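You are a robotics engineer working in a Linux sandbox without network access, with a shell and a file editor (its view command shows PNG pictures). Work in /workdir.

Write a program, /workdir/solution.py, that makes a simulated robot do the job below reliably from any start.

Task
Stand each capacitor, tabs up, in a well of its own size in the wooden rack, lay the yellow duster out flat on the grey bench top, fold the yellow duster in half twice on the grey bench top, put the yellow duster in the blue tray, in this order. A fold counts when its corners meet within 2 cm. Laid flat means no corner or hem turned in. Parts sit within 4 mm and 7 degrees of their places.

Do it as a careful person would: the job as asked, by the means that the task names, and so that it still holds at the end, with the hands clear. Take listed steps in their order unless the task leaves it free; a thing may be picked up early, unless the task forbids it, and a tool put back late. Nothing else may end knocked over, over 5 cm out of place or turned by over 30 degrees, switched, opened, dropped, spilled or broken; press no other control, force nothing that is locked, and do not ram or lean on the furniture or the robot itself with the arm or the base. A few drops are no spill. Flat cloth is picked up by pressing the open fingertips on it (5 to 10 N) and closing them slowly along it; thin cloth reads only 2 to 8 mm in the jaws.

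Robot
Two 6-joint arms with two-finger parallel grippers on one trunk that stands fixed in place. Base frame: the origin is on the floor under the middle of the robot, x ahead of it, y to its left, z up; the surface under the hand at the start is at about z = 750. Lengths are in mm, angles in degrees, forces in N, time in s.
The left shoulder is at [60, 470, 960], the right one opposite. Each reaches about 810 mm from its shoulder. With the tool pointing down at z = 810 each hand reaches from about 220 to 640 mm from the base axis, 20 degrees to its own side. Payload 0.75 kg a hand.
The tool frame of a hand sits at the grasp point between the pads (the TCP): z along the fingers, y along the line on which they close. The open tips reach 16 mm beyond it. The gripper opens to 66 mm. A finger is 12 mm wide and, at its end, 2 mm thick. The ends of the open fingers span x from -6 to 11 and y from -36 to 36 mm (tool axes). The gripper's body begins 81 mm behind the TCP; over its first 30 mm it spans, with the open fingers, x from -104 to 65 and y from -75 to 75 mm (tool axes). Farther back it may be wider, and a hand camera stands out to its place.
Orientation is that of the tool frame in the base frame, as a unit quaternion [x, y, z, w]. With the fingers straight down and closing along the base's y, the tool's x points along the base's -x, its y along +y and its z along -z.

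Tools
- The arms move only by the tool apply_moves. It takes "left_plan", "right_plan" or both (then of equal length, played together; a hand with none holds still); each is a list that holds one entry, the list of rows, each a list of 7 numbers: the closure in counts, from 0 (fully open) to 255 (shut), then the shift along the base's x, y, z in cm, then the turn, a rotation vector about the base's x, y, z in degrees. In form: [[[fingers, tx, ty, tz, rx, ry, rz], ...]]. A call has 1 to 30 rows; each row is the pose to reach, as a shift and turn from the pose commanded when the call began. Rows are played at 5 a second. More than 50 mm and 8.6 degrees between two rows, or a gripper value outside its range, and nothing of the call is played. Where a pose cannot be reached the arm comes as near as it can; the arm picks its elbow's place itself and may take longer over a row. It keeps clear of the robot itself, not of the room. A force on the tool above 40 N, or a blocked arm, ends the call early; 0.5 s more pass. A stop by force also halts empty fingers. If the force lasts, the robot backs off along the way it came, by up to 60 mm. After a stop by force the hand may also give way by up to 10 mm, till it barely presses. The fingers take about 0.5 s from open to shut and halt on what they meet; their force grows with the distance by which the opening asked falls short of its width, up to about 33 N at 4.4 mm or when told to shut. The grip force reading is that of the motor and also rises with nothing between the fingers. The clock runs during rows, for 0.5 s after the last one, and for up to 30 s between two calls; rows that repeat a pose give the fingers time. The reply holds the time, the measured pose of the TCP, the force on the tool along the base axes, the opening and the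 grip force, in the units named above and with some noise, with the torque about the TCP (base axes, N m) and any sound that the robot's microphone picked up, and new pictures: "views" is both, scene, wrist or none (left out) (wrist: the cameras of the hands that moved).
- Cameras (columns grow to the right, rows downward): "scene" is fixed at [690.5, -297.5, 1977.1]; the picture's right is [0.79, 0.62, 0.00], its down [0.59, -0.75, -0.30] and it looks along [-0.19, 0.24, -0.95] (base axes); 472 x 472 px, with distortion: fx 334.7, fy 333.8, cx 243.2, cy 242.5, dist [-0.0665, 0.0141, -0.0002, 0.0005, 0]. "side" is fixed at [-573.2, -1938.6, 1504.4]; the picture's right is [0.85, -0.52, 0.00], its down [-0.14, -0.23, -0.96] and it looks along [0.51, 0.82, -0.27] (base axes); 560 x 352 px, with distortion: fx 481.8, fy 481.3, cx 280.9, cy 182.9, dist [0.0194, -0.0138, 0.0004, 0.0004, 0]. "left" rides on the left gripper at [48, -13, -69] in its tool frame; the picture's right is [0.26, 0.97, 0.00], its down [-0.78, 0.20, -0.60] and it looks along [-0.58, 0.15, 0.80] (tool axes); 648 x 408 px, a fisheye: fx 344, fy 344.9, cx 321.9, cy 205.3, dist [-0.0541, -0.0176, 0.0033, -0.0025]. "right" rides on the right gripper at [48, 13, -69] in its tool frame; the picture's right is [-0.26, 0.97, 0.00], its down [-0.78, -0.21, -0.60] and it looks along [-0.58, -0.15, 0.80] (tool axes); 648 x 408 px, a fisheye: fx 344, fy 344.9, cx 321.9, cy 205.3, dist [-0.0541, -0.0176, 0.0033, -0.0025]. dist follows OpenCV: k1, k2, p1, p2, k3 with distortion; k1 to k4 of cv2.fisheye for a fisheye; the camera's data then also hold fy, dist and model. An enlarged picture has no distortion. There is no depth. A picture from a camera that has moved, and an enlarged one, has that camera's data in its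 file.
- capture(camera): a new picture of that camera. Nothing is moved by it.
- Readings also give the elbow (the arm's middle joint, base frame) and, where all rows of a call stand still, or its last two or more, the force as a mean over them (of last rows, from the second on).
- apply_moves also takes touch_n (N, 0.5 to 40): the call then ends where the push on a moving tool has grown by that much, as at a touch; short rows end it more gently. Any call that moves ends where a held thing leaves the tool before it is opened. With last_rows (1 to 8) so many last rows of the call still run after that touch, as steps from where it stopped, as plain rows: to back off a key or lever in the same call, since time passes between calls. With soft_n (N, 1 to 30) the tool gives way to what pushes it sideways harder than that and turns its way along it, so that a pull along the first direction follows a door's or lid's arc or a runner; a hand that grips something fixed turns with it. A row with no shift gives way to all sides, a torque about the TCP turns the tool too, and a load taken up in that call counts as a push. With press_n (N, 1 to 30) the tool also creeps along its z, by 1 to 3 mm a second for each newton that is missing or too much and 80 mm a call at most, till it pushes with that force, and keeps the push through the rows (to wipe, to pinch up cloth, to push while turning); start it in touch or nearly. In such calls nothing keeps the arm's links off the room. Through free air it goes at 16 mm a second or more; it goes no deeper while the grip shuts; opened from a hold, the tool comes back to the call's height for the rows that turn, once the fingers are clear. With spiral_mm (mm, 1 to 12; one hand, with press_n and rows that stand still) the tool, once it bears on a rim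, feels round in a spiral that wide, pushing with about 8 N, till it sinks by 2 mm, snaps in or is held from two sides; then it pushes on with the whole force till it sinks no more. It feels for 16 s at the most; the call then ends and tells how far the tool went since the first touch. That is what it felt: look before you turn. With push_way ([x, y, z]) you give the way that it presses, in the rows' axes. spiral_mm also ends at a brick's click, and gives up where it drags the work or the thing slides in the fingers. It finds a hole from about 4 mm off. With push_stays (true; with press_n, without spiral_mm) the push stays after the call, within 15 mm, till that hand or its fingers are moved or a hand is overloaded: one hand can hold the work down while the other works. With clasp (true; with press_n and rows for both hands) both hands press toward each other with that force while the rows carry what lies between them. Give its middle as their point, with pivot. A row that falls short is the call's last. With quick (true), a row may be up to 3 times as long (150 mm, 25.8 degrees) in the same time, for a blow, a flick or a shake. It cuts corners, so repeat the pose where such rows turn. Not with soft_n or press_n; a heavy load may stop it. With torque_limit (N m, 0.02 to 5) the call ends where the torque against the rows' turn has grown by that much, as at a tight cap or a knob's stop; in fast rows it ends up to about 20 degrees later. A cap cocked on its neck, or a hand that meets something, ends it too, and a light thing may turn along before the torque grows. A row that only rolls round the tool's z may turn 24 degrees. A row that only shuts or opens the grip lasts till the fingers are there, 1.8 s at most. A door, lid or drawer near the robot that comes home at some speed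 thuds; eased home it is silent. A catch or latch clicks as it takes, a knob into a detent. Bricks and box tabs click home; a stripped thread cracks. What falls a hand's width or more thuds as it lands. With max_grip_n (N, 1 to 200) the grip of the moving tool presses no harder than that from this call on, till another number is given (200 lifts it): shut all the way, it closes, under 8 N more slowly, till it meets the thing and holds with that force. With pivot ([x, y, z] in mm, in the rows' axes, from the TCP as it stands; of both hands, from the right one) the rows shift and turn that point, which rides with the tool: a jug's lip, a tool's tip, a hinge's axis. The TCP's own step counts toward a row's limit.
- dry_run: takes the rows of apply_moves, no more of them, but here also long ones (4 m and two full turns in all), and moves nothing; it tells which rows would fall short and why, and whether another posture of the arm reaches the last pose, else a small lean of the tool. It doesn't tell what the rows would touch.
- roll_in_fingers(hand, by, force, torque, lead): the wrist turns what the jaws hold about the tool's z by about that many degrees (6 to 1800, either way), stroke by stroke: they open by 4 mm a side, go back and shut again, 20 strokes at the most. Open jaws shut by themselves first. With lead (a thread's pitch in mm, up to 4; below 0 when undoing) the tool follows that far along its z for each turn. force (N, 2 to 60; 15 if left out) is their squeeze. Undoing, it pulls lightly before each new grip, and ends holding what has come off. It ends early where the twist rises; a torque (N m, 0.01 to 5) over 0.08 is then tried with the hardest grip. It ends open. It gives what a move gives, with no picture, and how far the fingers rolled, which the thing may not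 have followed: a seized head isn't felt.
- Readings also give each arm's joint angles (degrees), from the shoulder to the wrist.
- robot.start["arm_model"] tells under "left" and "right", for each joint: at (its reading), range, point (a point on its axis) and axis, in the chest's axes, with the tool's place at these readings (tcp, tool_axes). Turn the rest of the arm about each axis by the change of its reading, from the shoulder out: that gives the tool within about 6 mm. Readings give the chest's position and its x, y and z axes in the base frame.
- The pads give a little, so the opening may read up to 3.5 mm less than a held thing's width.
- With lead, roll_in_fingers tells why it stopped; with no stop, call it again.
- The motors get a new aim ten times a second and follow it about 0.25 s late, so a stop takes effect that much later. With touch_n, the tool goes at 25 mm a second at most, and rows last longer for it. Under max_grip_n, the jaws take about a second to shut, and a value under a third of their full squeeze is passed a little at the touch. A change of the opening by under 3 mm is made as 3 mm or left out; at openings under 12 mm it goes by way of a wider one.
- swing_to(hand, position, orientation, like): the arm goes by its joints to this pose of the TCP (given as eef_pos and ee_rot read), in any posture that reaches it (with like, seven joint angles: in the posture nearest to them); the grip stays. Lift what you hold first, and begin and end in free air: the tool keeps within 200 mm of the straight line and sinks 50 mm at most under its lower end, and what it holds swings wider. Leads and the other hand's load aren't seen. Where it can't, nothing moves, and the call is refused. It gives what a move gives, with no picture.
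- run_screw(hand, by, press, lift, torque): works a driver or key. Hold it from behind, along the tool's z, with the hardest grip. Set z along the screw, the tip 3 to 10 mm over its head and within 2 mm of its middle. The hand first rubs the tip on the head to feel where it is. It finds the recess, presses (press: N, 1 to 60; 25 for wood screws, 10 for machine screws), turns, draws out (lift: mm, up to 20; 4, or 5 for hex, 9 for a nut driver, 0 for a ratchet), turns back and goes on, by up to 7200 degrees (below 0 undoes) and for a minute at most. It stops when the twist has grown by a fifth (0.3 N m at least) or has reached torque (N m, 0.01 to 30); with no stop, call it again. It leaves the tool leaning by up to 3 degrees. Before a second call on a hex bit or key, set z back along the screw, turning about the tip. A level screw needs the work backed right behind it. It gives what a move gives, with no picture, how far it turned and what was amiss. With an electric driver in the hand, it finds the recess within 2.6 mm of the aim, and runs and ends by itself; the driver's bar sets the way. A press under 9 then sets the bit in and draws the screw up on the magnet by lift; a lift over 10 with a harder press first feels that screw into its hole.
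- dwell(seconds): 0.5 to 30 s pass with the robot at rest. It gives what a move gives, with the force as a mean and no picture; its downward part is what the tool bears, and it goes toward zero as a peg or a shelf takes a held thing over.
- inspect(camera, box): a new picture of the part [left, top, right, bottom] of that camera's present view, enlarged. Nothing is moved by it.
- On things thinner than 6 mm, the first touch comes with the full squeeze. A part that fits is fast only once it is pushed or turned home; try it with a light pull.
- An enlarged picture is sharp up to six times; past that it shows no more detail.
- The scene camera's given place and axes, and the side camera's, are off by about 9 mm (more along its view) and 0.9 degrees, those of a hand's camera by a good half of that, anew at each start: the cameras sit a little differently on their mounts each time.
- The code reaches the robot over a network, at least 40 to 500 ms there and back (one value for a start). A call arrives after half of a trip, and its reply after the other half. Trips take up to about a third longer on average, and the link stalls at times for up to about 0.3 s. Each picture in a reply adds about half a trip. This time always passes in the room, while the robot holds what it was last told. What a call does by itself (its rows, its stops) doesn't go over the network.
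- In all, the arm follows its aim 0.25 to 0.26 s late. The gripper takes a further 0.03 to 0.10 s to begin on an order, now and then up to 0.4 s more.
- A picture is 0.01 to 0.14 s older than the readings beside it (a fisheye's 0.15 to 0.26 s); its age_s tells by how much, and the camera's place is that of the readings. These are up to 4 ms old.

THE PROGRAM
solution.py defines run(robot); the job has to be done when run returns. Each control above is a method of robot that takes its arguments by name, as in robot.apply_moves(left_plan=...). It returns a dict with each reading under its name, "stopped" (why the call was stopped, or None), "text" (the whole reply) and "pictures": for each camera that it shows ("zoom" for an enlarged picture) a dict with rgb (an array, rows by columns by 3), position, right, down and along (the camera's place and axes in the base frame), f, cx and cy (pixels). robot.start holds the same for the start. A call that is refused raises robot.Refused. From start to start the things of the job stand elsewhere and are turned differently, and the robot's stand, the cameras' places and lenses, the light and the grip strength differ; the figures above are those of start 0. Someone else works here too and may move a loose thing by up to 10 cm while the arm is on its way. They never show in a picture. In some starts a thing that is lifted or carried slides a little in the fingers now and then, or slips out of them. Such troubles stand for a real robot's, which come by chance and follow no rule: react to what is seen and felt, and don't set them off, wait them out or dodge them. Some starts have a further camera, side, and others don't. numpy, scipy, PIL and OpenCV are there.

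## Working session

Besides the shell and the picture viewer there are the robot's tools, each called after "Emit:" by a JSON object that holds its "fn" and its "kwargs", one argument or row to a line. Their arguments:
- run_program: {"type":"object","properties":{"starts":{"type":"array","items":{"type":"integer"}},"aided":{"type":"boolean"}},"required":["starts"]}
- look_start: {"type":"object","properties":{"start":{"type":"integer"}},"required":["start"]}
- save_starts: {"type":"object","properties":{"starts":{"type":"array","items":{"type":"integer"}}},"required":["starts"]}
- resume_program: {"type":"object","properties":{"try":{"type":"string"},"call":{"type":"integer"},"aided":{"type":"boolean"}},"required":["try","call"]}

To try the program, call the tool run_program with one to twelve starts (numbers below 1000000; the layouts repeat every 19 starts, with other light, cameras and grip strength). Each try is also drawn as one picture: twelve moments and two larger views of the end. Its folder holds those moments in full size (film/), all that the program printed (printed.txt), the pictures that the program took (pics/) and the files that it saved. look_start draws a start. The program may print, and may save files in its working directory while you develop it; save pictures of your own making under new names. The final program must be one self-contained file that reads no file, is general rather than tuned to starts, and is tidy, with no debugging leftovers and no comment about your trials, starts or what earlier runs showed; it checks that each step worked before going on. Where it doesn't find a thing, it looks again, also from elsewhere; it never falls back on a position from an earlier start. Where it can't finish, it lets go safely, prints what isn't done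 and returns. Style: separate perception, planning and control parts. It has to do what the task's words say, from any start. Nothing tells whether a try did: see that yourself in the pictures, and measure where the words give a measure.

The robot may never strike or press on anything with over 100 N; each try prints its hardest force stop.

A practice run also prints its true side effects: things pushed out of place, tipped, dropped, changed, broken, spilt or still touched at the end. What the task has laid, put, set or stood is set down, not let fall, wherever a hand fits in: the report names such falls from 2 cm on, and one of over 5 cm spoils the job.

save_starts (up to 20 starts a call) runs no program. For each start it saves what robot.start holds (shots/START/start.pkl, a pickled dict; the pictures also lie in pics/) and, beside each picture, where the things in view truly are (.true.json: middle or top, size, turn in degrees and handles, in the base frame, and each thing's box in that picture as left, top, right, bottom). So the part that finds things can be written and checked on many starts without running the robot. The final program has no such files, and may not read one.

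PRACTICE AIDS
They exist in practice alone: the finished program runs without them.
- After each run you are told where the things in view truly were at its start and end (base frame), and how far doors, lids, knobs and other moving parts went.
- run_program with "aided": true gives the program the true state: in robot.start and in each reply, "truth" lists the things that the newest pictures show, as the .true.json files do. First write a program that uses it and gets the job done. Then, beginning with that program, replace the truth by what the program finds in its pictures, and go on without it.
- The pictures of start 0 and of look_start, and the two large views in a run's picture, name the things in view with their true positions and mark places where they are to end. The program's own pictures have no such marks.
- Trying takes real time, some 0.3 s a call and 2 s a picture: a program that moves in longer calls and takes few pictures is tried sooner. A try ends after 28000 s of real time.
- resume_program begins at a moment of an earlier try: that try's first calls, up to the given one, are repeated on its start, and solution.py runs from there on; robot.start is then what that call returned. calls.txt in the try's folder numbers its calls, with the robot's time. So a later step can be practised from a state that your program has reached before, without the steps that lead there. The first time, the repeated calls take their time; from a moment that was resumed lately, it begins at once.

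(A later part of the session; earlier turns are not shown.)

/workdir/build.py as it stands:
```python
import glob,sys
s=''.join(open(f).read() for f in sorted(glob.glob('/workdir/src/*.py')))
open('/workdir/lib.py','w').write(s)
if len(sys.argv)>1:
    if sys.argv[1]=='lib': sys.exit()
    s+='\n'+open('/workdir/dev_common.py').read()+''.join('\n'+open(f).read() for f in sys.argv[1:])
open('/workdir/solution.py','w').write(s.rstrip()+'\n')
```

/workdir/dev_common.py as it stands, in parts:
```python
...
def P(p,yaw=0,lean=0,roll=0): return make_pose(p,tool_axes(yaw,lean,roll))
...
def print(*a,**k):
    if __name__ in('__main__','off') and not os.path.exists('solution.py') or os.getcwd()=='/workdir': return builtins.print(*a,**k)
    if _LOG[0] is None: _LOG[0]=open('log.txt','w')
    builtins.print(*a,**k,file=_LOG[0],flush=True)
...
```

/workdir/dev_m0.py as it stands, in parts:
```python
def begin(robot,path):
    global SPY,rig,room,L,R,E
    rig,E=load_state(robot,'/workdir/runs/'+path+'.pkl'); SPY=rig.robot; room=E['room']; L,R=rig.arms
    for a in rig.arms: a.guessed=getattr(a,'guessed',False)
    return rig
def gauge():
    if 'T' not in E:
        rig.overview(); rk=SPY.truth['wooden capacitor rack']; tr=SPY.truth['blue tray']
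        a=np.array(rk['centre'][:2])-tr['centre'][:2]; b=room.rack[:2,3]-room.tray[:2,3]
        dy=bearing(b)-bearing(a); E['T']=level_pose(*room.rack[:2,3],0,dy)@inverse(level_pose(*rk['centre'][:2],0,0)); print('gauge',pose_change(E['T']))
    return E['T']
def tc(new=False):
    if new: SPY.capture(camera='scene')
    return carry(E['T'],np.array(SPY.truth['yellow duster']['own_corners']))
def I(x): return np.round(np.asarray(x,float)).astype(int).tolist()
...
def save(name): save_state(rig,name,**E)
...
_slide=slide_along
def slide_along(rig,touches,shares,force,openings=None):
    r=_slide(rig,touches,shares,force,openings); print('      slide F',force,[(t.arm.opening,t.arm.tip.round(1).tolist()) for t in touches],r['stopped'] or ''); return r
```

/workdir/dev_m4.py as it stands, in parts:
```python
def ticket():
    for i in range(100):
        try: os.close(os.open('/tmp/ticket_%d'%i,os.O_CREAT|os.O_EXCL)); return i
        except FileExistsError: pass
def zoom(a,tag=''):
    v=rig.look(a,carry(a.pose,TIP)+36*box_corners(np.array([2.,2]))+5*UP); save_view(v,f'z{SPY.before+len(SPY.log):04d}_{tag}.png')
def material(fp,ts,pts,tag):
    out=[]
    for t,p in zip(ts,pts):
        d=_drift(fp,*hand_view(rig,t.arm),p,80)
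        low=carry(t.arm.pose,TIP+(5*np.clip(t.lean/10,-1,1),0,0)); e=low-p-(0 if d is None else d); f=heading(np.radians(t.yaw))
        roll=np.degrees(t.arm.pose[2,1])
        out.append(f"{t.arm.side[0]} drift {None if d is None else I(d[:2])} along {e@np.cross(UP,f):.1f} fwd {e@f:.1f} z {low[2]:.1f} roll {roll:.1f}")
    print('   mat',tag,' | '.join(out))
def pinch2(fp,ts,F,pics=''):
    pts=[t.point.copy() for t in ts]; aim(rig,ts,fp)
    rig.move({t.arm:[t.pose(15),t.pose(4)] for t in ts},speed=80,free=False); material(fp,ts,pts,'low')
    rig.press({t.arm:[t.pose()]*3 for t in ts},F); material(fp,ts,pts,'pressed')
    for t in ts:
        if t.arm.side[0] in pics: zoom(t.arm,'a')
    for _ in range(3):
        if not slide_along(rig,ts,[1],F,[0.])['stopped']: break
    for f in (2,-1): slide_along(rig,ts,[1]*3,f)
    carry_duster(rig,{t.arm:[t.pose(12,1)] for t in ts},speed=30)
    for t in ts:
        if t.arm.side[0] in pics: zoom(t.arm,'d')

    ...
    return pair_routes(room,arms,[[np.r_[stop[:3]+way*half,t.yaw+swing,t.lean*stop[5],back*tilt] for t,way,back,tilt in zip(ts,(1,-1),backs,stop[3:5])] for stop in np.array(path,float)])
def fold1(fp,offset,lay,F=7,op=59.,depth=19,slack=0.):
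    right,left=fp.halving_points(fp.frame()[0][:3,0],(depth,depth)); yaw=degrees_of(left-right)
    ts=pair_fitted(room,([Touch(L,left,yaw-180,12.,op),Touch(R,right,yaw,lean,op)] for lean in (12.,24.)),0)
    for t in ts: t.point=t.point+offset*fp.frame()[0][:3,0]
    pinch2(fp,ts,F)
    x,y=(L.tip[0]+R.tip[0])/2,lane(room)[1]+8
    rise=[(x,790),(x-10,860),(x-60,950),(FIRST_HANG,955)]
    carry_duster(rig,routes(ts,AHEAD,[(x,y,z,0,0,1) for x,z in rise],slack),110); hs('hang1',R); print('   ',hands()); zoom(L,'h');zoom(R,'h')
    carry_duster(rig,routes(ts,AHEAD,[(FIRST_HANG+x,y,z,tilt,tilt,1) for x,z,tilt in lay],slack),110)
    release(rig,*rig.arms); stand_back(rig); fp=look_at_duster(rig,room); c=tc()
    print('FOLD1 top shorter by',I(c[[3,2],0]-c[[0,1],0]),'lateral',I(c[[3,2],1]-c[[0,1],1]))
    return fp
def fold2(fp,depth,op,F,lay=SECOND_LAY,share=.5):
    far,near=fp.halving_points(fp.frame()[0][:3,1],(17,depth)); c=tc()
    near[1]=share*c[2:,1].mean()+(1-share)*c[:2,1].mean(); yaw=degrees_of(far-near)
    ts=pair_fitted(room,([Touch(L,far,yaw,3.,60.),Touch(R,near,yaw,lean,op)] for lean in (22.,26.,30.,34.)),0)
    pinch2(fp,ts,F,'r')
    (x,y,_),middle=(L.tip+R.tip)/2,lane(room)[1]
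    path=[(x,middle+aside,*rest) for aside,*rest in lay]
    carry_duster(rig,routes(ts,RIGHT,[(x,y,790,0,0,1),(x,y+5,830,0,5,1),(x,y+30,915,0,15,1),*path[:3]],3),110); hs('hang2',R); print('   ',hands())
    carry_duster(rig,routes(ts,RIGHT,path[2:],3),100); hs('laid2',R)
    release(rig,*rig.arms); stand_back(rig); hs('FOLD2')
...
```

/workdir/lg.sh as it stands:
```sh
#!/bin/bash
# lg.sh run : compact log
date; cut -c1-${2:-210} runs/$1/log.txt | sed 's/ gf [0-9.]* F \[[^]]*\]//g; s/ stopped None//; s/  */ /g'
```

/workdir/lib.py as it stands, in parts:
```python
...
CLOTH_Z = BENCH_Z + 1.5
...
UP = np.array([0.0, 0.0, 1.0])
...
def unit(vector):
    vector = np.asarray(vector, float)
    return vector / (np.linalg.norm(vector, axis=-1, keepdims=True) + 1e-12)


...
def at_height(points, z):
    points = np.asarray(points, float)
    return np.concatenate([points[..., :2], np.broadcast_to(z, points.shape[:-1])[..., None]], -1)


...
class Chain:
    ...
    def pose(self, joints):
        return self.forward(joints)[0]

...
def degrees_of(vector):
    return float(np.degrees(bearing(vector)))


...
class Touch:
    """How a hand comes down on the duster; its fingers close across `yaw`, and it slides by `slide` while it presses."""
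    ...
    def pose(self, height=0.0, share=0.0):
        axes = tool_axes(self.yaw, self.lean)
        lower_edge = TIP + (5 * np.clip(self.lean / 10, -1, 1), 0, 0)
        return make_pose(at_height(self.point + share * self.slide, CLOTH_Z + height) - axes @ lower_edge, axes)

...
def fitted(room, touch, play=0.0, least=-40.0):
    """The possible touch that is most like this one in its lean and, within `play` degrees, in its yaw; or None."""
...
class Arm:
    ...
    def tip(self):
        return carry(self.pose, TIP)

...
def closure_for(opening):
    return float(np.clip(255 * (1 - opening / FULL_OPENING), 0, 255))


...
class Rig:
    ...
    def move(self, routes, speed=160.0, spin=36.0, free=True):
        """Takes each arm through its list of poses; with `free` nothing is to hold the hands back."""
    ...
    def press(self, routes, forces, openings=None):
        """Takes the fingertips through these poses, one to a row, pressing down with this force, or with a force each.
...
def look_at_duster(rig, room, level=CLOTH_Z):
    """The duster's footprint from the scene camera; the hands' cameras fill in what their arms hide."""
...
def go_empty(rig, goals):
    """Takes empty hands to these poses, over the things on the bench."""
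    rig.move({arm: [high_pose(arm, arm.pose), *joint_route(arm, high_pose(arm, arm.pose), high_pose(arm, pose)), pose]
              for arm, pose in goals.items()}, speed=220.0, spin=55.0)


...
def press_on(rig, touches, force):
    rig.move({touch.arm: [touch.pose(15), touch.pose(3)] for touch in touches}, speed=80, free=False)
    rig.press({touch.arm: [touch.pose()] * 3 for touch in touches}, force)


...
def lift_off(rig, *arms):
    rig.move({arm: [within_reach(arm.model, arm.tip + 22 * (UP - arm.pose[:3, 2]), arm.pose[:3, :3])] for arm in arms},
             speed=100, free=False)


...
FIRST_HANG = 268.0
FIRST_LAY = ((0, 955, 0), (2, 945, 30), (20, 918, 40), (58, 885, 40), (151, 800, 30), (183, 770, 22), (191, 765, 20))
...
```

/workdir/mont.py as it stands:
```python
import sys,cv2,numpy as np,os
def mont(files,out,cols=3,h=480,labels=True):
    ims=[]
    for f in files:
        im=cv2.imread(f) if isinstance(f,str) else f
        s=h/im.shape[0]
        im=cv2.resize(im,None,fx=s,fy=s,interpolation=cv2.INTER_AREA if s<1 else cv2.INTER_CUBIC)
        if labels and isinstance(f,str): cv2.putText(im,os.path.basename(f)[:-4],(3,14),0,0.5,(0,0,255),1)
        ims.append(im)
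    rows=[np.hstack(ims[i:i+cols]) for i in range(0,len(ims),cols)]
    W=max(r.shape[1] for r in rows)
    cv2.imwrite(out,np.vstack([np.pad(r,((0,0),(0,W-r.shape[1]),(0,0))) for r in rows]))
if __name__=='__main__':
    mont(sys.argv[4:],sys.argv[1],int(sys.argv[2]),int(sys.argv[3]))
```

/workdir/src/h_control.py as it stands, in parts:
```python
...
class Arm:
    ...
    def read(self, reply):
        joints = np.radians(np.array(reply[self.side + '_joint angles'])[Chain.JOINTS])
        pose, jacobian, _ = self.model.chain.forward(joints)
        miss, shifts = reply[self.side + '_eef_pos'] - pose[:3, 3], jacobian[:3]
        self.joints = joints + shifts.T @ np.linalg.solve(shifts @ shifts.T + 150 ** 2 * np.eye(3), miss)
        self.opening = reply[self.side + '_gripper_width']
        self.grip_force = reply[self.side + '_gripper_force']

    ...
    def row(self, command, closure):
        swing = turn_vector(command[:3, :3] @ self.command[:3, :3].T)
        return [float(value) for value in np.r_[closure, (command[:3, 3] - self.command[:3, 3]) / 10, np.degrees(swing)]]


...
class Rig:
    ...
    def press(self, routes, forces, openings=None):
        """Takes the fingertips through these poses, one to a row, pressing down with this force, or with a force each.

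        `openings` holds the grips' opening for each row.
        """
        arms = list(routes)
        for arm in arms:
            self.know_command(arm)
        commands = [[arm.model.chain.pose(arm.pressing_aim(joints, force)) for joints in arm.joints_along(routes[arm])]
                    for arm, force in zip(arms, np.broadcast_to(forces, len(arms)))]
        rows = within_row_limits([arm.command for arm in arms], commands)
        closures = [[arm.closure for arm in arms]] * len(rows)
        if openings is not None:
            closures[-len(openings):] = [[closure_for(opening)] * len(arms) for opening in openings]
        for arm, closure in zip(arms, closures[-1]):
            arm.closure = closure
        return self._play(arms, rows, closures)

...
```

```bash
cd /workdir && for r in 070 071; do ./lg.sh ${r}_start13 200 | grep -v "^ drift\|look_at"; done
```

```text
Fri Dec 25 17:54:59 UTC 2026
variant 0
 aim call 411 t 681.6 ['left [454, 154] yaw -92 lean 12', 'right [446, -104] yaw 88 lean 12']
 mat low l drift [0, 0] along -0.3 fwd 0.0 z 755.9 roll 0.1 | r drift [-1, -1] along 0.3 fwd -0.1 z 754.9 roll -0.2
 mat pressed l drift [0, 0] along -1.1 fwd -1.5 z 752.3 roll 0.1 | r drift [-1, -1] along -0.4 fwd -2.8 z 751.0 roll -0.5
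 slide F 7 [(4.3, [453.5, 151.5, 753.5]), (5.1, [447.7, -102.8, 752.1])] 
 slide F 2 [(3.8, [452.8, 149.7, 753.6]), (2.4, [448.3, -101.9, 752.4])] 
 slide F -1 [(2.4, [452.9, 148.7, 754.6]), (2.4, [449.3, -98.8, 755.2])] 
 # hang1 x [-2, -2, 12, -2] y [-21, 269, 287, 1] z [-184, -180, -148, -183] spread 310 2.4 2.4 top 
 L[267, 151, 955] 2.4 R[268, -96, 953] 2.4
FOLD1 top shorter by [-18, 27] lateral [27, 25]
STATE folded call 431 t 715.0 real 95
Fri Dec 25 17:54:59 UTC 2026
variant 1
 aim call 411 t 681.6 ['left [467, 154] yaw -92 lean 12', 'right [458, -103] yaw 88 lean 12']
 mat low l drift [0, 0] along -1.6 fwd 1.1 z 755.6 roll -0.1 | r drift [0, -1] along 2.6 fwd 0.1 z 754.5 roll 0.1
 mat pressed l drift [0, 0] along -1.6 fwd -0.5 z 752.5 roll 0.3 | r drift [0, -2] along 2.4 fwd -2.3 z 751.0 roll -0.2
 slide F 7 [(4.3, [464.8, 151.0, 753.4]), (4.6, [456.8, -102.5, 752.0])] 
 slide F 2 [(3.8, [464.9, 150.8, 753.6]), (2.4, [456.9, -101.7, 752.3])] 
 slide F -1 [(2.4, [466.6, 147.9, 756.1]), (2.4, [460.7, -97.4, 756.9])] 
 # hang1 x [-10, 4, 0, -25] y [-35, 258, 257, -32] z [-168, -180, -182, -161] spread 294 2.4 2.4 top 
 L[268, 151, 954] 2.4 R[269, -96, 952] 2.4
FOLD1 top shorter by [10, -34] lateral [-7, -3]
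STATE folded call 431 t 715.3 real 110
 aim call 434 t 720.5 ['left [465, 28] yaw 5 lean 9', 'right [289, 12] yaw 5 lean 19']
 mat low l drift [4, 0] along 1.6 fwd -0.4 z 754.2 roll 0.4 | r drift [2, 0] along -2.3 fwd -0.3 z 756.1 roll -0.2
 mat pressed l drift [4, -1] along 1.1 fwd -2.1 z 753.2 roll -0.2 | r drift [0, -1] along -2.7 fwd -2.2 z 751.6 roll -0.1
 slide F [9, 7] [(3.5, [464.8, 25.8, 753.6]), (5.9, [290.5, 7.9, 753.0])] 
 slide F 2 [(3.5, [465.9, 24.5, 753.8]), (2.2, [291.4, 9.1, 753.2])] 
 slide F -1 [(3.5, [470.5, 23.0, 760.7]), (2.2, [293.7, 10.0, 755.4])] 
 # hang2 x [76, 85, -12, -10] y [-64, 13, 10, -9] z [-155, -153, -117, -129] spread 121 3.5 2.2 top 
 L[468, 145, 900] 3.5 R[296, 142, 906] 2.2
 # laid2 x [76, 100, 6, 10] y [81, 154, 126, 125] z [-15, 5, -15, -15] spread 100 3.2 2.2 top 
 # FOLD2 x [373, 395, 304, 307] y [72, 145, 116, 116] z [751, 769, 751, 751] spread 97 30.2 30.2 top 
STATE folded2 call 456 t 753.0 real 216
```

```bash
cd /workdir && python3 mont.py v/a.png 4 330 runs/070_start13/z*_h.png runs/071_start13/z*_h.png runs/071_start13/z*_a.png runs/071_start13/z*_d.png runs/068_start13/z*.png; ls runs/070_start13/film
```

```text
00_676s.png
01_676s.png
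02_676s.png
03_676s.png
04_676s.png
05_702s.png
06_702s.png
07_715s.png
08_715s.png
09_715s.png
10_716s.png
11_716s.png
```

View /workdir/v/a.png

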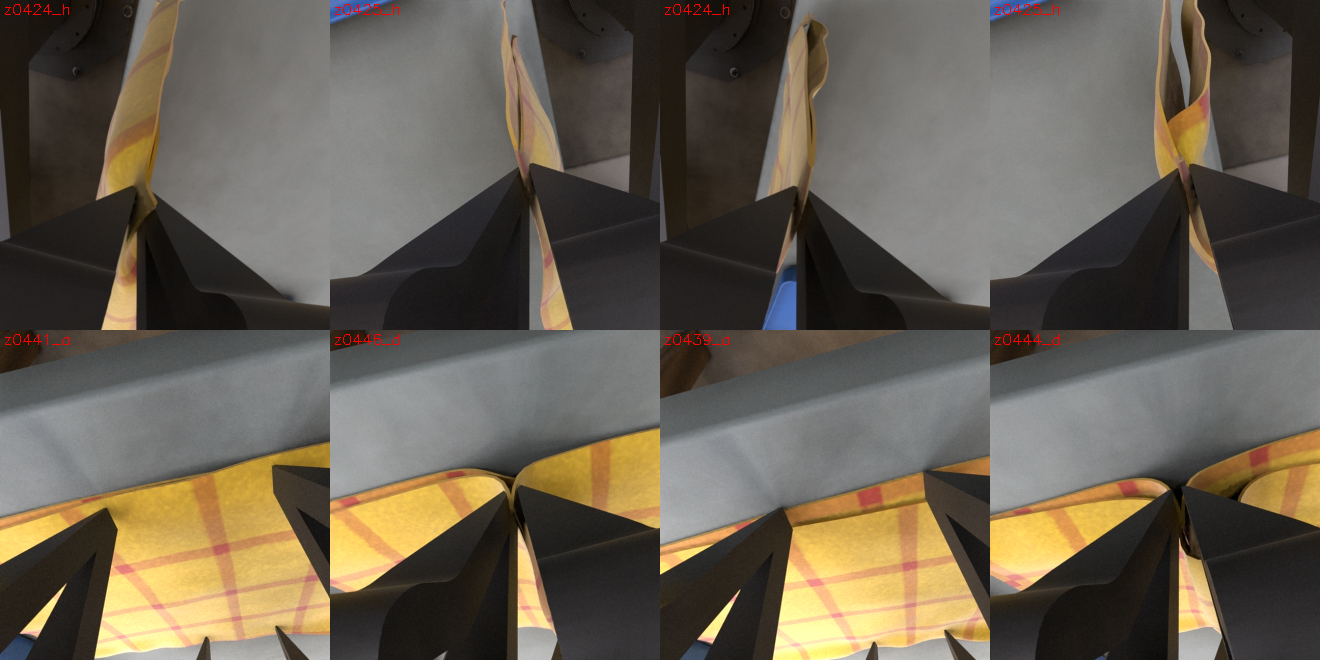

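```bash
cd /workdir
cat > dev_m5.py <<'E'
def slip(offset,op,F,rows,depth=13,lean=12.):
    c=tc(True); e=unit(at_height(c[0]+c[1]-c[2]-c[3],0)); n=np.cross(UP,e)
    ts=[Touch(L,at_height((c[1]+c[2])/2+offset*e-depth*n,CLOTH_Z),degrees_of(-n),lean,op),Touch(R,at_height((c[0]+c[3])/2+offset*e+depth*n,CLOTH_Z),degrees_of(n),lean,op)]
    ts=[fitted(room,t) for t in ts]
    if not all(ts): print('no reach',offset); return
    for t in ts: t.arm.closure=closure_for(op)
    rig.move({t.arm:[t.pose(25)] for t in ts},free=False)
    press_on(rig,ts,F); c=tc(True)
    def mid(c): return np.array([(L.tip-(c[1]+c[2])/2)@e,(R.tip-(c[0]+c[3])/2)@e])
    def ln(c): return np.array([(c[1]-c[2])@e,(c[0]-c[3])@e])
    m0,l0,t0=mid(c),ln(c),np.array([L.tip@e,R.tip@e]); rolls=[round(np.degrees(t.arm.pose[2,1]),2) for t in ts]
    if rows>1: _slide(rig,ts,[1]*rows,F,np.linspace(op,0,rows+1)[1:])
    else: _slide(rig,ts,[1],F,[0.])
    c=tc(True); o1=(L.opening,R.opening); m1,l1,t1=mid(c),ln(c),np.array([L.tip@e,R.tip@e])
    for f in (2,-1): _slide(rig,ts,[1]*3,f)
    rig.move({t.arm:[t.pose(25)] for t in ts},speed=40,free=False); c=tc(True)
    print(f'off {offset} op {op} F {F} rows {rows} depth {depth} lean {ts[1].lean} | start',(m0-offset).round(1),'roll',rolls,'| closed',o1,'slip',(m1-m0).round(1),'hand',(t1-t0).round(1),'gather',(l0-l1).round(0),'| lifted',(L.opening,R.opening),'err',(mid(c)-offset).round(1))
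    press_on(rig,ts,4); _slide(rig,ts,[1]*7,4,np.r_[np.linspace(8,op,6)[1:],op,op]); rig.press({t.arm:[t.arm.pose]*2 for t in ts},0); lift_off(rig,L,R)
def run(robot):
    k=ticket(); begin(robot,'053_start13/dragged'); gauge(); print('variant',k)
    go_empty(rig,{L:P((460,160,850),-90,12),R:P((460,-110,850),90,12)})
    for a in [[(0,59,13,1),(-73.5,59,7,8),(49,47,13,1),(-122.5,47,7,8),(-36.7,36,10,1)],[(0,47,13,6),(-73.5,50,7,1),(49,59,4,8),(-122.5,36,13,4),(-36.7,59,18,1)]][k]: slip(*a)
E
rm -f /tmp/ticket_*; python3 build.py dev_m0.py dev_m4.py dev_m5.py
```

```text
(no output)
```

Emit:
{"fn": "resume_program", "kwargs": {
  "try": "runs/053_start13",
  "call": 406,
  "aided": true
}}

```text
start 13: the program ran to its end; ended at 820 s after 81 calls; force stops 0; side effects: none; picture: runs/072_start13/film.png
truly, at the start (base frame, mm): wooden capacitor rack middle [621.0, 366.0, 764.0], turned -72.0 degrees; blue capacitor middle [427.0, 353.0, 782.0], turned -123.0 degrees; blue capacitor middle [353.0, 551.0, 782.0], turned -109.0 degrees; white capacitor middle [352.0, 221.0, 785.0], turned -55.0 degrees; white capacitor middle [349.0, 462.0, 785.0], turned -62.0 degrees; silver capacitor middle [417.0, 456.0, 789.0], turned -81.0 degrees; silver capacitor middle [478.0, 445.0, 789.0], turned -80.0 degrees; black capacitor middle [476.0, 505.0, 793.0], turned -93.0 degrees; black capacitor middle [310.0, 282.0, 793.0], turned -96.0 degrees; yellow duster middle [431.0, 66.0, 768.0], its own corners [[517.0, 90.0, 751.0], [569.0, 37.0, 763.0], [298.0, 75.0, 752.0], [399.0, 164.0, 751.0]], 26% lying open; grey bench top top [600.0, 115.0, 750.0], turned 90.0 degrees; duster tray top [450.0, -250.0, 754.0], turned -90.0 degrees; blue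 tray middle [450.0, -250.0, 765.0], turned -90.0 degrees
truly, at the end (base frame, mm): wooden capacitor rack middle [622.0, 366.0, 764.0], turned -72.0 degrees; blue capacitor middle [630.0, 461.0, 790.0], turned -113.0 degrees; blue capacitor middle [575.0, 443.0, 790.0], turned -139.0 degrees; white capacitor middle [592.0, 392.0, 793.0], turned -25.0 degrees; white capacitor middle [647.0, 409.0, 793.0], turned -52.0 degrees; silver capacitor middle [608.0, 337.0, 797.0], turned -89.0 degrees; silver capacitor middle [664.0, 354.0, 797.0], turned -111.0 degrees; black capacitor middle [682.0, 296.0, 801.0], turned -73.0 degrees; black capacitor middle [627.0, 278.0, 801.0], turned -117.0 degrees; yellow duster middle [436.0, 26.0, 754.0], its own corners [[556.0, -136.0, 751.0], [636.0, 124.0, 753.0], [300.0, 190.0, 755.0], [279.0, -95.0, 761.0]], 80% lying open; grey bench top top [600.0, 115.0, 750.0], turned 90.0 degrees; duster tray top [449.0, -252.0, 754.0], turned -90.0 degrees; blue tray middle [449.0, -252.0, 765.0], turned -90.0 degrees
```

Emit:
{"fn": "resume_program", "kwargs": {
  "try": "runs/053_start13",
  "call": 406,
  "aided": true
}}

```text
start 13: the program ran to its end; ended at 811 s after 83 calls; force stops 0; side effects: none; picture: runs/073_start13/film.png
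truly, at the start (base frame, mm): wooden capacitor rack middle [621.0, 366.0, 764.0], turned -72.0 degrees; blue capacitor middle [427.0, 353.0, 782.0], turned -123.0 degrees; blue capacitor middle [353.0, 551.0, 782.0], turned -109.0 degrees; white capacitor middle [352.0, 221.0, 785.0], turned -55.0 degrees; white capacitor middle [349.0, 462.0, 785.0], turned -62.0 degrees; silver capacitor middle [417.0, 456.0, 789.0], turned -81.0 degrees; silver capacitor middle [478.0, 445.0, 789.0], turned -80.0 degrees; black capacitor middle [476.0, 505.0, 793.0], turned -93.0 degrees; black capacitor middle [310.0, 282.0, 793.0], turned -96.0 degrees; yellow duster middle [431.0, 66.0, 768.0], its own corners [[517.0, 90.0, 751.0], [569.0, 37.0, 763.0], [298.0, 75.0, 752.0], [399.0, 164.0, 751.0]], 26% lying open; grey bench top top [600.0, 115.0, 750.0], turned 90.0 degrees; duster tray top [450.0, -250.0, 754.0], turned -90.0 degrees; blue tray middle [450.0, -250.0, 765.0], turned -90.0 degrees
truly, at the end (base frame, mm): wooden capacitor rack middle [622.0, 366.0, 764.0], turned -72.0 degrees; blue capacitor middle [630.0, 461.0, 790.0], turned -113.0 degrees; blue capacitor middle [575.0, 443.0, 790.0], turned -139.0 degrees; white capacitor middle [592.0, 392.0, 793.0], turned -25.0 degrees; white capacitor middle [647.0, 409.0, 793.0], turned -52.0 degrees; silver capacitor middle [608.0, 337.0, 797.0], turned -89.0 degrees; silver capacitor middle [664.0, 354.0, 797.0], turned -111.0 degrees; black capacitor middle [682.0, 296.0, 801.0], turned -73.0 degrees; black capacitor middle [627.0, 278.0, 801.0], turned -117.0 degrees; yellow duster middle [451.0, 28.0, 753.0], its own corners [[611.0, -125.0, 751.0], [620.0, 167.0, 753.0], [292.0, 172.0, 751.0], [293.0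, -116.0, 762.0]], 84% lying open; grey bench top top [600.0, 115.0, 750.0], turned 90.0 degrees; duster tray top [449.0, -251.0, 754.0], turned -90.0 degrees; blue tray middle [449.0, -251.0, 765.0], turned -90.0 degrees
```

```bash
cd /workdir && for r in 072 073; do ./lg.sh ${r}_start13 240 | sed 's/np.float64//g'; done
```

```text
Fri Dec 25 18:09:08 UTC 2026
variant 0
off 0 op 59 F 13 rows 1 depth 13 lean 12.0 | start [-1.9 -0.7] roll [(0.2), (-0.34)] | closed (6.8, 3.0) slip [-0.2 8.2] hand [-1. 0.5] gather [ 40. 64.] | lifted (2.4, 2.7) err [-1. 6.7]
off -73.5 op 59 F 7 rows 8 depth 13 lean 12.0 | start [-2.1 0. ] roll [(0.09), (-0.22)] | closed (2.2, 5.9) slip [-23.1 -14.4] hand [ 0.6 -1.7] gather [ 74. 26.] | lifted (2.2, 3.2) err [-17.7 -17.4]
off 49 op 47 F 13 rows 1 depth 13 lean 12.0 | start [-3.1 -2.5] roll [(0.05), (-0.28)] | closed (2.7, 3.0) slip [ 14.1 17.9] hand [ 0.7 -1. ] gather [ 27. 38.] | lifted (2.7, 2.7) err [ 13.1 17.4]
off -122.5 op 47 F 7 rows 8 depth 13 lean 12.0 | start [-2.8 -0.7] roll [(-0.08), (-0.16)] | closed (6.2, 4.3) slip [-9.3 -7.3] hand [ 1. 1.6] gather [ 21. 18.] | lifted (2.4, 2.4) err [-12.8 -8.5]
off -36.7 op 36 F 10 rows 1 depth 13 lean 12.0 | start [-3. 0.4] roll [(0.09), (-0.07)] | closed (3.8, 2.4) slip [ 1.4 -1.8] hand [-0.5 -0.8] gather [ 4. -2.] | lifted (1.9, 2.2) err [ 1.3 -1.1]
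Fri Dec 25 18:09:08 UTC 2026
variant 1
off 0 op 47 F 13 rows 6 depth 13 lean 12.0 | start [-1.3 0.3] roll [(0.28), (-0.33)] | closed (8.1, 7.8) slip [ 0.5 0.4] hand [-1.1 -1.1] gather [ 39. 37.] | lifted (2.4, 2.4) err [ 0.5 -1.3]
off -73.5 op 50 F 7 rows 1 depth 13 lean 12.0 | start [-2.3 4. ] roll [(-0.05), (0.04)] | closed (5.1, 5.1) slip [-6.5 -0.3] hand [-0.1 1.2] gather [ 29. 19.] | lifted (2.4, 2.2) err [-11.7 4.7]
off 49 op 59 F 4 rows 8 depth 13 lean 12.0 | start [-1.3 -0.4] roll [(0.19), (-0.11)] | closed (5.4, 6.5) slip [ 11.9 20.2] hand [ 1. 1.3] gather [ 22. 30.] | lifted (2.2, 2.4) err [ 12.7 19.5]
off -122.5 op 36 F 13 rows 4 depth 13 lean 12.0 | start [-1. -0.5] roll [(0.14), (-0.3)] | closed (8.4, 8.4) slip [-10.2 -8.4] hand [ 1. -0.4] gather [ 22. 16.] | lifted (2.4, 2.4) err [-17.5 -10.1]
off -36.7 op 59 F 18 rows 1 depth 13 lean 12.0 | start [-2.1 0.6] roll [(0.34), (-0.4)] | closed (6.5, 6.2) slip [ 9. -16.6] hand [-0.8 -2.8] gather [ 36. 19.] | lifted (2.4, 2.7) err [ 8.9 -17.3]
```

```bash
cd /workdir
python3 - <<'E'
s=open('src/h_control.py').read()
s=s.replace("""        `openings` holds the grips' opening for each row.
""","""        `openings` holds the grips' opening for each row, or an opening each.
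""")
s=s.replace("""            closures[-len(openings):] = [[closure_for(opening)] * len(arms) for opening in openings]
""","""            closures[-len(openings):] = [[closure_for(each) for each in np.broadcast_to(row, len(arms))] for row in openings]
""")
open('src/h_control.py','w').write(s)
s=open('dev_m4.py').read()
s=s.replace("def pinch2(fp,ts,F,pics=''):","def pinch2(fp,ts,F,pics='',rows=6):")
s=s.replace("""speed=80,free=False); material(fp,ts,pts,'low')""","""speed=80,free=False)""")
s=s.replace("""    for _ in range(3):
        if not slide_along(rig,ts,[1],F,[0.])['stopped']: break
""","""    c0=tc(True); ops=np.linspace([t.opening for t in ts],[0,0],rows+1)[1:]
    for _ in range(4):
        left=ops[ops.max(1)<max(t.arm.opening for t in ts)-2]; left=left if len(left) else ops[-1:]
        if not slide_along(rig,ts,[1]*len(left),F,left)['stopped']: break
    print('   gather',I((tc(True)-c0)[:,:2]))
""")
s=s.replace("def fold1(fp,offset,lay,F=7,op=59.,depth=19,slack=0.):","def fold1(fp,offset,lay,F=7,op=59.,depth=13,slack=0.,rows=6):").replace("    pinch2(fp,ts,F)\n","    pinch2(fp,ts,F,rows=rows)\n").replace("; zoom(L,'h');zoom(R,'h')","")
s=s.replace("pinch2(fp,ts,F,'r')","pinch2(fp,ts,F,'r',8)")
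s=s[:s.index('NOTILT')]+'''
def tilted(k): return tuple((x,z,t*k/40) for x,z,t in FIRST_LAY)
def run(robot):
    k=ticket(); begin(robot,'053_start13/dragged'); gauge(); print('variant',k)
    fp=look_at_duster(rig,room)
    fp=[lambda:fold1(fp,-11.2,tilted(10),12,47.),lambda:fold1(fp,-11.2,tilted(10),8,47.,rows=10),lambda:fold1(fp,-11.2,tilted(10),12,36.,rows=6)][k](); save('folded'); c=tc()
    if np.abs(c[[3,2],1]-c[[0,1],1]).mean()>8: return
    fold2(fp,6.5,48.,[11,9]); look_at_duster(rig,room,CLOTH_Z+5); save('folded2')
'''
open('dev_m4.py','w').write(s)
E
rm -f /tmp/ticket_*; python3 build.py dev_m0.py dev_m4.py
```

```text
(no output)
```

Emit:
{"fn": "resume_program", "kwargs": {
  "try": "runs/053_start13",
  "call": 406,
  "aided": true
}}

```text
start 13: the program ran to its end; ended at 754 s after 51 calls; force stops 0; side effects: none; picture: runs/074_start13/film.png
truly, at the start (base frame, mm): wooden capacitor rack middle [621.0, 366.0, 764.0], turned -72.0 degrees; blue capacitor middle [427.0, 353.0, 782.0], turned -123.0 degrees; blue capacitor middle [353.0, 551.0, 782.0], turned -109.0 degrees; white capacitor middle [352.0, 221.0, 785.0], turned -55.0 degrees; white capacitor middle [349.0, 462.0, 785.0], turned -62.0 degrees; silver capacitor middle [417.0, 456.0, 789.0], turned -81.0 degrees; silver capacitor middle [478.0, 445.0, 789.0], turned -80.0 degrees; black capacitor middle [476.0, 505.0, 793.0], turned -93.0 degrees; black capacitor middle [310.0, 282.0, 793.0], turned -96.0 degrees; yellow duster middle [431.0, 66.0, 768.0], its own corners [[517.0, 90.0, 751.0], [569.0, 37.0, 763.0], [298.0, 75.0, 752.0], [399.0, 164.0, 751.0]], 26% lying open; grey bench top top [600.0, 115.0, 750.0], turned 90.0 degrees; duster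 tray top [450.0, -250.0, 754.0], turned -90.0 degrees; blue tray middle [450.0, -250.0, 765.0], turned -90.0 degrees
truly, at the end (base frame, mm): wooden capacitor rack middle [622.0, 366.0, 764.0], turned -72.0 degrees; blue capacitor middle [630.0, 461.0, 790.0], turned -113.0 degrees; blue capacitor middle [575.0, 443.0, 790.0], turned -139.0 degrees; white capacitor middle [592.0, 392.0, 793.0], turned -25.0 degrees; white capacitor middle [647.0, 409.0, 793.0], turned -52.0 degrees; silver capacitor middle [608.0, 337.0, 797.0], turned -89.0 degrees; silver capacitor middle [664.0, 354.0, 797.0], turned -111.0 degrees; black capacitor middle [682.0, 296.0, 801.0], turned -73.0 degrees; black capacitor middle [627.0, 278.0, 801.0], turned -117.0 degrees; yellow duster middle [376.0, 50.0, 756.0], its own corners [[281.0, 119.0, 770.0], [324.0, 120.0, 759.0], [294.0, 121.0, 779.0], [319.0, 88.0, 751.0]], 25% lying open; grey bench top top [600.0, 115.0, 750.0], turned 90.0 degrees; duster tray top [449.0, -251.0, 754.0], turned -90.0 degrees; blue tray middle [449.0, -251.0, 765.0], turned -90.0 degrees; wire brush middle [380.0, -750.0, 770.0], turned 160.0 degrees; steel motor plate middle [120.0, -750.0, 753.0], turned 90.0 degrees
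```

Emit:
{"fn": "resume_program", "kwargs": {
  "try": "runs/053_start13",
  "call": 406,
  "aided": true
}}

```text
start 13: the program ran to its end; ended at 753 s after 48 calls; force stops 0; side effects: none; picture: runs/075_start13/film.png
truly, at the start (base frame, mm): wooden capacitor rack middle [621.0, 366.0, 764.0], turned -72.0 degrees; blue capacitor middle [427.0, 353.0, 782.0], turned -123.0 degrees; blue capacitor middle [353.0, 551.0, 782.0], turned -109.0 degrees; white capacitor middle [352.0, 221.0, 785.0], turned -55.0 degrees; white capacitor middle [349.0, 462.0, 785.0], turned -62.0 degrees; silver capacitor middle [417.0, 456.0, 789.0], turned -81.0 degrees; silver capacitor middle [478.0, 445.0, 789.0], turned -80.0 degrees; black capacitor middle [476.0, 505.0, 793.0], turned -93.0 degrees; black capacitor middle [310.0, 282.0, 793.0], turned -96.0 degrees; yellow duster middle [431.0, 66.0, 768.0], its own corners [[517.0, 90.0, 751.0], [569.0, 37.0, 763.0], [298.0, 75.0, 752.0], [399.0, 164.0, 751.0]], 26% lying open; grey bench top top [600.0, 115.0, 750.0], turned 90.0 degrees; duster tray top [450.0, -250.0, 754.0], turned -90.0 degrees; blue tray middle [450.0, -250.0, 765.0], turned -90.0 degrees
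truly, at the end (base frame, mm): wooden capacitor rack middle [622.0, 366.0, 764.0], turned -72.0 degrees; blue capacitor middle [630.0, 461.0, 790.0], turned -113.0 degrees; blue capacitor middle [575.0, 443.0, 790.0], turned -139.0 degrees; white capacitor middle [592.0, 392.0, 793.0], turned -25.0 degrees; white capacitor middle [647.0, 409.0, 793.0], turned -52.0 degrees; silver capacitor middle [608.0, 337.0, 797.0], turned -89.0 degrees; silver capacitor middle [664.0, 354.0, 797.0], turned -111.0 degrees; black capacitor middle [682.0, 296.0, 801.0], turned -73.0 degrees; black capacitor middle [627.0, 278.0, 801.0], turned -117.0 degrees; yellow duster middle [379.0, 53.0, 755.0], its own corners [[335.0, 125.0, 754.0], [328.0, 127.0, 756.0], [293.0, 125.0, 754.0], [304.0, 113.0, 751.0]], 25% lying open; grey bench top top [600.0, 115.0, 750.0], turned 90.0 degrees; duster tray top [449.0, -251.0, 754.0], turned -90.0 degrees; blue tray middle [449.0, -251.0, 765.0], turned -90.0 degrees; wire brush middle [380.0, -750.0, 770.0], turned 160.0 degrees; steel motor plate middle [120.0, -750.0, 753.0], turned 90.0 degrees
```

Emit:
{"fn": "resume_program", "kwargs": {
  "try": "runs/053_start13",
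  "call": 406,
  "aided": true
}}

```text
start 13: the program ran to its end; ended at 760 s after 54 calls; force stops 0; side effects: none; picture: runs/076_start13/film.png
truly, at the start (base frame, mm): wooden capacitor rack middle [621.0, 366.0, 764.0], turned -72.0 degrees; blue capacitor middle [427.0, 353.0, 782.0], turned -123.0 degrees; blue capacitor middle [353.0, 551.0, 782.0], turned -109.0 degrees; white capacitor middle [352.0, 221.0, 785.0], turned -55.0 degrees; white capacitor middle [349.0, 462.0, 785.0], turned -62.0 degrees; silver capacitor middle [417.0, 456.0, 789.0], turned -81.0 degrees; silver capacitor middle [478.0, 445.0, 789.0], turned -80.0 degrees; black capacitor middle [476.0, 505.0, 793.0], turned -93.0 degrees; black capacitor middle [310.0, 282.0, 793.0], turned -96.0 degrees; yellow duster middle [431.0, 66.0, 768.0], its own corners [[517.0, 90.0, 751.0], [569.0, 37.0, 763.0], [298.0, 75.0, 752.0], [399.0, 164.0, 751.0]], 26% lying open; grey bench top top [600.0, 115.0, 750.0], turned 90.0 degrees; duster tray top [450.0, -250.0, 754.0], turned -90.0 degrees; blue tray middle [450.0, -250.0, 765.0], turned -90.0 degrees
truly, at the end (base frame, mm): wooden capacitor rack middle [622.0, 366.0, 764.0], turned -72.0 degrees; blue capacitor middle [630.0, 461.0, 790.0], turned -113.0 degrees; blue capacitor middle [575.0, 443.0, 790.0], turned -139.0 degrees; white capacitor middle [592.0, 392.0, 793.0], turned -25.0 degrees; white capacitor middle [647.0, 409.0, 793.0], turned -52.0 degrees; silver capacitor middle [608.0, 337.0, 797.0], turned -89.0 degrees; silver capacitor middle [664.0, 354.0, 797.0], turned -111.0 degrees; black capacitor middle [682.0, 296.0, 801.0], turned -73.0 degrees; black capacitor middle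 [627.0, 278.0, 801.0], turned -117.0 degrees; yellow duster middle [376.0, 52.0, 755.0], its own corners [[270.0, 120.0, 752.0], [275.0, 124.0, 752.0], [296.0, 125.0, 762.0], [302.0, 118.0, 751.0]], 27% lying open; grey bench top top [600.0, 115.0, 750.0], turned 90.0 degrees; duster tray top [449.0, -251.0, 754.0], turned -90.0 degrees; blue tray middle [449.0, -251.0, 765.0], turned -90.0 degrees; wire brush middle [380.0, -750.0, 770.0], turned 160.0 degrees; steel motor plate middle [120.0, -750.0, 753.0], turned 90.0 degrees
```

```bash
cd /workdir && for r in 074 075 076; do ./lg.sh ${r}_start13 200 | grep -v "^ drift\|look_at\|slide F 2"; done
```

```text
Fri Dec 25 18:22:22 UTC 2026
variant 0
 aim call 411 t 681.6 ['left [454, 160] yaw -92 lean 12', 'right [446, -109] yaw 88 lean 12']
 mat pressed l drift [0, 0] along -1.1 fwd -1.5 z 752.3 roll 0.3 | r drift [-1, -2] along 1.2 fwd -3.4 z 751.1 roll -0.5
 slide F 12 [(15.1, [452.8, 157.9, 753.6]), (15.1, [445.5, -110.3, 752.4])] stopped in row 4 (right hand): the held thing left the tool; the commanded pose is now the measured one
 slide F 12 [(2.4, [452.6, 158.2, 753.5]), (2.2, [445.0, -110.9, 752.0])] 
 gather [[-17, 0], [-19, 1], [21, 2], [19, -1]]
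 slide F -1 [(2.4, [453.7, 156.0, 754.8]), (2.2, [448.1, -102.2, 756.4])] 
 # hang1 x [7, 1, 2, -3] y [-19, 273, 275, -16] z [-200, -195, -164, -166] spread 296 2.4 2.2 top 
 L[267, 156, 955] 2.4 R[267, -103, 953] 2.2
FOLD1 top shorter by [-34, -35] lateral [3, 1]
STATE folded call 432 t 713.0 real 63
 aim call 435 t 718.2 ['left [457, 26] yaw 1 lean 9', 'right [298, 23] yaw 1 lean 22']
 mat pressed l drift [1, 0] along -0.2 fwd -5.4 z 753.3 roll -0.6 | r drift [0, -1] along -1.0 fwd -2.9 z 751.3 roll 0.4
 slide F [11, 9] [(3.8, [454.6, 26.3, 753.9]), (7.0, [297.1, 20.2, 752.8])] 
 gather [[-3, 19], [-3, -20], [-4, -22], [-1, 21]]
 slide F -1 [(3.8, [461.2, 23.7, 758.6]), (6.2, [302.7, 22.1, 755.2])] 
 # hang2 x [6, 13, -16, -2] y [19, 18, 41, -20] z [-135, -124, -110, -129] spread 65 3.8 4.9 top 
 L[455, 144, 906] 3.8 R[301, 142, 902] 4.9
 # laid2 x [-21, 23, -8, 18] y [125, 126, 127, 94] z [4, -6, 14, -14] spread 53 3.8 4.9 top 
 # FOLD2 x [283, 326, 296, 321] y [115, 116, 117, 84] z [770, 759, 779, 751] spread 53 29.7 29.7 top 
STATE folded2 call 457 t 753.0 real 189
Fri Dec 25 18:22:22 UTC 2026
variant 1
 aim call 411 t 681.8 ['left [454, 160] yaw -92 lean 12', 'right [446, -109] yaw 88 lean 12']
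 mat pressed l drift [0, 0] along -0.5 fwd -0.8 z 752.4 roll 0.2 | r drift [0, -1] along 1.8 fwd -4.3 z 751.2 roll -0.3
 slide F 8 [(2.4, [451.9, 157.1, 753.5]), (2.4, [445.2, -110.2, 751.8])] 
 gather [[-18, 1], [-18, 0], [21, 2], [21, -2]]
 slide F -1 [(2.4, [453.7, 153.7, 755.8]), (2.4, [447.3, -104.7, 754.2])] 
 # hang1 x [-2, -9, -6, -9] y [-15, 274, 278, -14] z [-201, -194, -163, -166] spread 295 2.4 2.4 top 
 L[268, 157, 956] 2.4 R[270, -103, 953] 2.4
FOLD1 top shorter by [-35, -35] lateral [1, 0]
STATE folded call 429 t 712.7 real 56
 aim call 432 t 718.0 ['left [461, 29] yaw 2 lean 9', 'right [299, 23] yaw 2 lean 22']
 mat pressed l drift [3, 0] along 0.8 fwd 0.4 z 753.1 roll -0.5 | r drift [0, 0] along -2.8 fwd -2.8 z 751.2 roll 0.3
 slide F [11, 9] [(5.4, [460.7, 29.6, 753.8]), (7.3, [299.0, 19.6, 752.7])] 
 gather [[-2, 18], [-2, -19], [-4, -23], [0, 19]]
 slide F -1 [(5.4, [466.6, 27.4, 758.7]), (7.0, [304.4, 24.6, 758.0])] 
 # hang2 x [12, 11, -15, -3] y [8, 8, 31, -27] z [-136, -126, -116, -128] spread 60 5.4 6.5 top 
 L[464, 146, 906] 5.4 R[306, 142, 903] 6.5
 # laid2 x [32, 25, -10, 1] y [129, 131, 129, 118] z [-14, -13, -14, -17] spread 42 5.4 6.5 top 
 # FOLD2 x [337, 330, 295, 306] y [121, 123, 121, 109] z [754, 756, 754, 751] spread 42 30.5 30.5 top 
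STATE folded2 call 454 t 751.9 real 135
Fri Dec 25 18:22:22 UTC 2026
variant 2
 aim call 411 t 681.6 ['left [454, 160] yaw -92 lean 12', 'right [447, -108] yaw 88 lean 12']
 mat pressed l drift [0, 0] along -0.9 fwd -1.4 z 752.3 roll 0.4 | r drift [-1, -2] along -0.0 fwd -1.7 z 751.3 roll -0.6
 slide F 12 [(16.2, [451.7, 157.5, 753.4]), (18.6, [446.2, -109.2, 752.1])] stopped in row 3 (left hand): the held thing left the tool; the commanded pose is now the measured one
 slide F 12 [(1.9, [450.1, 157.7, 753.3]), (5.9, [446.5, -108.8, 751.9])] 
 gather [[-15, 1], [-18, 2], [19, -1], [27, -5]]
 slide F -1 [(1.9, [453.5, 153.2, 757.3]), (2.2, [449.3, -101.8, 755.5])] 
 # hang1 x [8, 15, 17, -1] y [-20, 271, 269, -21] z [-199, -194, -164, -163] spread 294 1.9 2.2 top 
 L[267, 155, 955] 1.9 R[268, -100, 953] 2.2
FOLD1 top shorter by [-5, -5] lateral [2, -1]
STATE folded call 432 t 713.7 real 51
 aim call 435 t 718.9 ['left [460, 25] yaw 2 lean 9', 'right [288, 19] yaw 2 lean 19']
 mat pressed l drift [4, 1] along 0.4 fwd -0.6 z 753.2 roll -0.6 | r drift [-2, 0] along -1.6 fwd -1.1 z 751.0 roll 0.2
 slide F [11, 9] [(22.7, [458.5, 26.2, 753.9]), (16.2, [289.7, 18.1, 752.8])] stopped in row 5 (left hand): the held thing left the tool; the commanded pose is now the measured one
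 slide F [11, 9] [(3.5, [457.5, 25.2, 753.6]), (7.8, [289.3, 17.8, 752.4])] 
 gather [[-6, 18], [-3, -21], [-2, -20], [-1, 16]]
 slide F -1 [(3.5, [464.7, 23.3, 758.7]), (7.6, [294.0, 19.6, 755.0])] 
 # hang2 x [-13, -7, -3, 7] y [5, 2, 23, -20] z [-131, -128, -114, -130] spread 47 3.5 7.3 top 
 L[460, 146, 906] 3.5 R[293, 142, 902] 7.3
 # laid2 x [-23, -18, 2, 8] y [124, 128, 128, 122] z [-13, -13, -3, -15] spread 31 3.5 7.3 top 
 # FOLD2 x [272, 277, 298, 304] y [116, 120, 121, 114] z [752, 752, 762, 751] spread 32 30.5 30.2 top 
STATE folded2 call 460 t 759.1 real 223
```

```bash
cd /workdir
python3 - <<'E'
s=open('dev_m4.py').read()
s=s.replace("(FIRST_HANG,955)]","(H0,lay[0][1])]").replace("(FIRST_HANG+x,","(H0+x,")
s=s[:s.index('def tilted')]+'''
H0=248.
def laypath(drop,tilt): return ((0,968-drop,tilt*.6),(22,957-drop,tilt),(50,938-drop,tilt),(80,906-drop*.7,tilt),(175,800,min(tilt,35)),(207,770,min(tilt,22)),(215,765,min(tilt,20)))
def run(robot):
    k=ticket(); begin(robot,'053_start13/dragged'); gauge(); print('variant',k)
    fp=look_at_duster(rig,room)
    fp=[lambda:fold1(fp,-15.3,laypath(0,0),9,47.,rows=8),lambda:fold1(fp,1,laypath(17,58),9,47.,rows=8)][k](); save('folded'); c=tc()
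    if np.abs(c[[3,2],1]-c[[0,1],1]).mean()>8 or (c[[3,2],0]-c[[0,1],0]).mean()<-12: return
    fold2(fp,6.5,48.,[11,9]); look_at_duster(rig,room,CLOTH_Z+5); save('folded2')
'''
open('dev_m4.py','w').write(s)
E
rm -f /tmp/ticket_*; python3 build.py dev_m0.py dev_m4.py
```

```text
(no output)
```

Emit:
{"fn": "resume_program", "kwargs": {
  "try": "runs/053_start13",
  "call": 406,
  "aided": true
}}

```text
start 13: the program ran to its end; ended at 720 s after 26 calls; force stops 0; side effects: none; picture: runs/077_start13/film.png
truly, at the start (base frame, mm): wooden capacitor rack middle [621.0, 366.0, 764.0], turned -72.0 degrees; blue capacitor middle [427.0, 353.0, 782.0], turned -123.0 degrees; blue capacitor middle [353.0, 551.0, 782.0], turned -109.0 degrees; white capacitor middle [352.0, 221.0, 785.0], turned -55.0 degrees; white capacitor middle [349.0, 462.0, 785.0], turned -62.0 degrees; silver capacitor middle [417.0, 456.0, 789.0], turned -81.0 degrees; silver capacitor middle [478.0, 445.0, 789.0], turned -80.0 degrees; black capacitor middle [476.0, 505.0, 793.0], turned -93.0 degrees; black capacitor middle [310.0, 282.0, 793.0], turned -96.0 degrees; yellow duster middle [431.0, 66.0, 768.0], its own corners [[517.0, 90.0, 751.0], [569.0, 37.0, 763.0], [298.0, 75.0, 752.0], [399.0, 164.0, 751.0]], 26% lying open; grey bench top top [600.0, 115.0, 750.0], turned 90.0 degrees; duster tray top [450.0, -250.0, 754.0], turned -90.0 degrees; blue tray middle [450.0, -250.0, 765.0], turned -90.0 degrees
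truly, at the end (base frame, mm): wooden capacitor rack middle [622.0, 366.0, 764.0], turned -72.0 degrees; blue capacitor middle [630.0, 461.0, 790.0], turned -113.0 degrees; blue capacitor middle [575.0, 443.0, 790.0], turned -139.0 degrees; white capacitor middle [592.0, 392.0, 793.0], turned -25.0 degrees; white capacitor middle [647.0, 409.0, 793.0], turned -52.0 degrees; silver capacitor middle [608.0, 337.0, 797.0], turned -89.0 degrees; silver capacitor middle [664.0, 354.0, 797.0], turned -111.0 degrees; black capacitor middle [682.0, 296.0, 801.0], turned -73.0 degrees; black capacitor middle [627.0, 278.0, 801.0], turned -117.0 degrees; yellow duster middle [396.0, 26.0, 754.0], its own corners [[317.0, -135.0, 753.0], [277.0, 157.0, 759.0], [308.0, 167.0, 759.0], [322.0, -124.0, 761.0]], 51% lying open; grey bench top top [600.0, 115.0, 750.0], turned 90.0 degrees; duster tray top [449.0, -251.0, 754.0], turned -90.0 degrees; blue tray middle [449.0, -251.0, 765.0], turned -90.0 degrees; wire brush middle [380.0, -750.0, 770.0], turned 160.0 degrees; steel motor plate middle [120.0, -750.0, 753.0], turned 90.0 degrees
```

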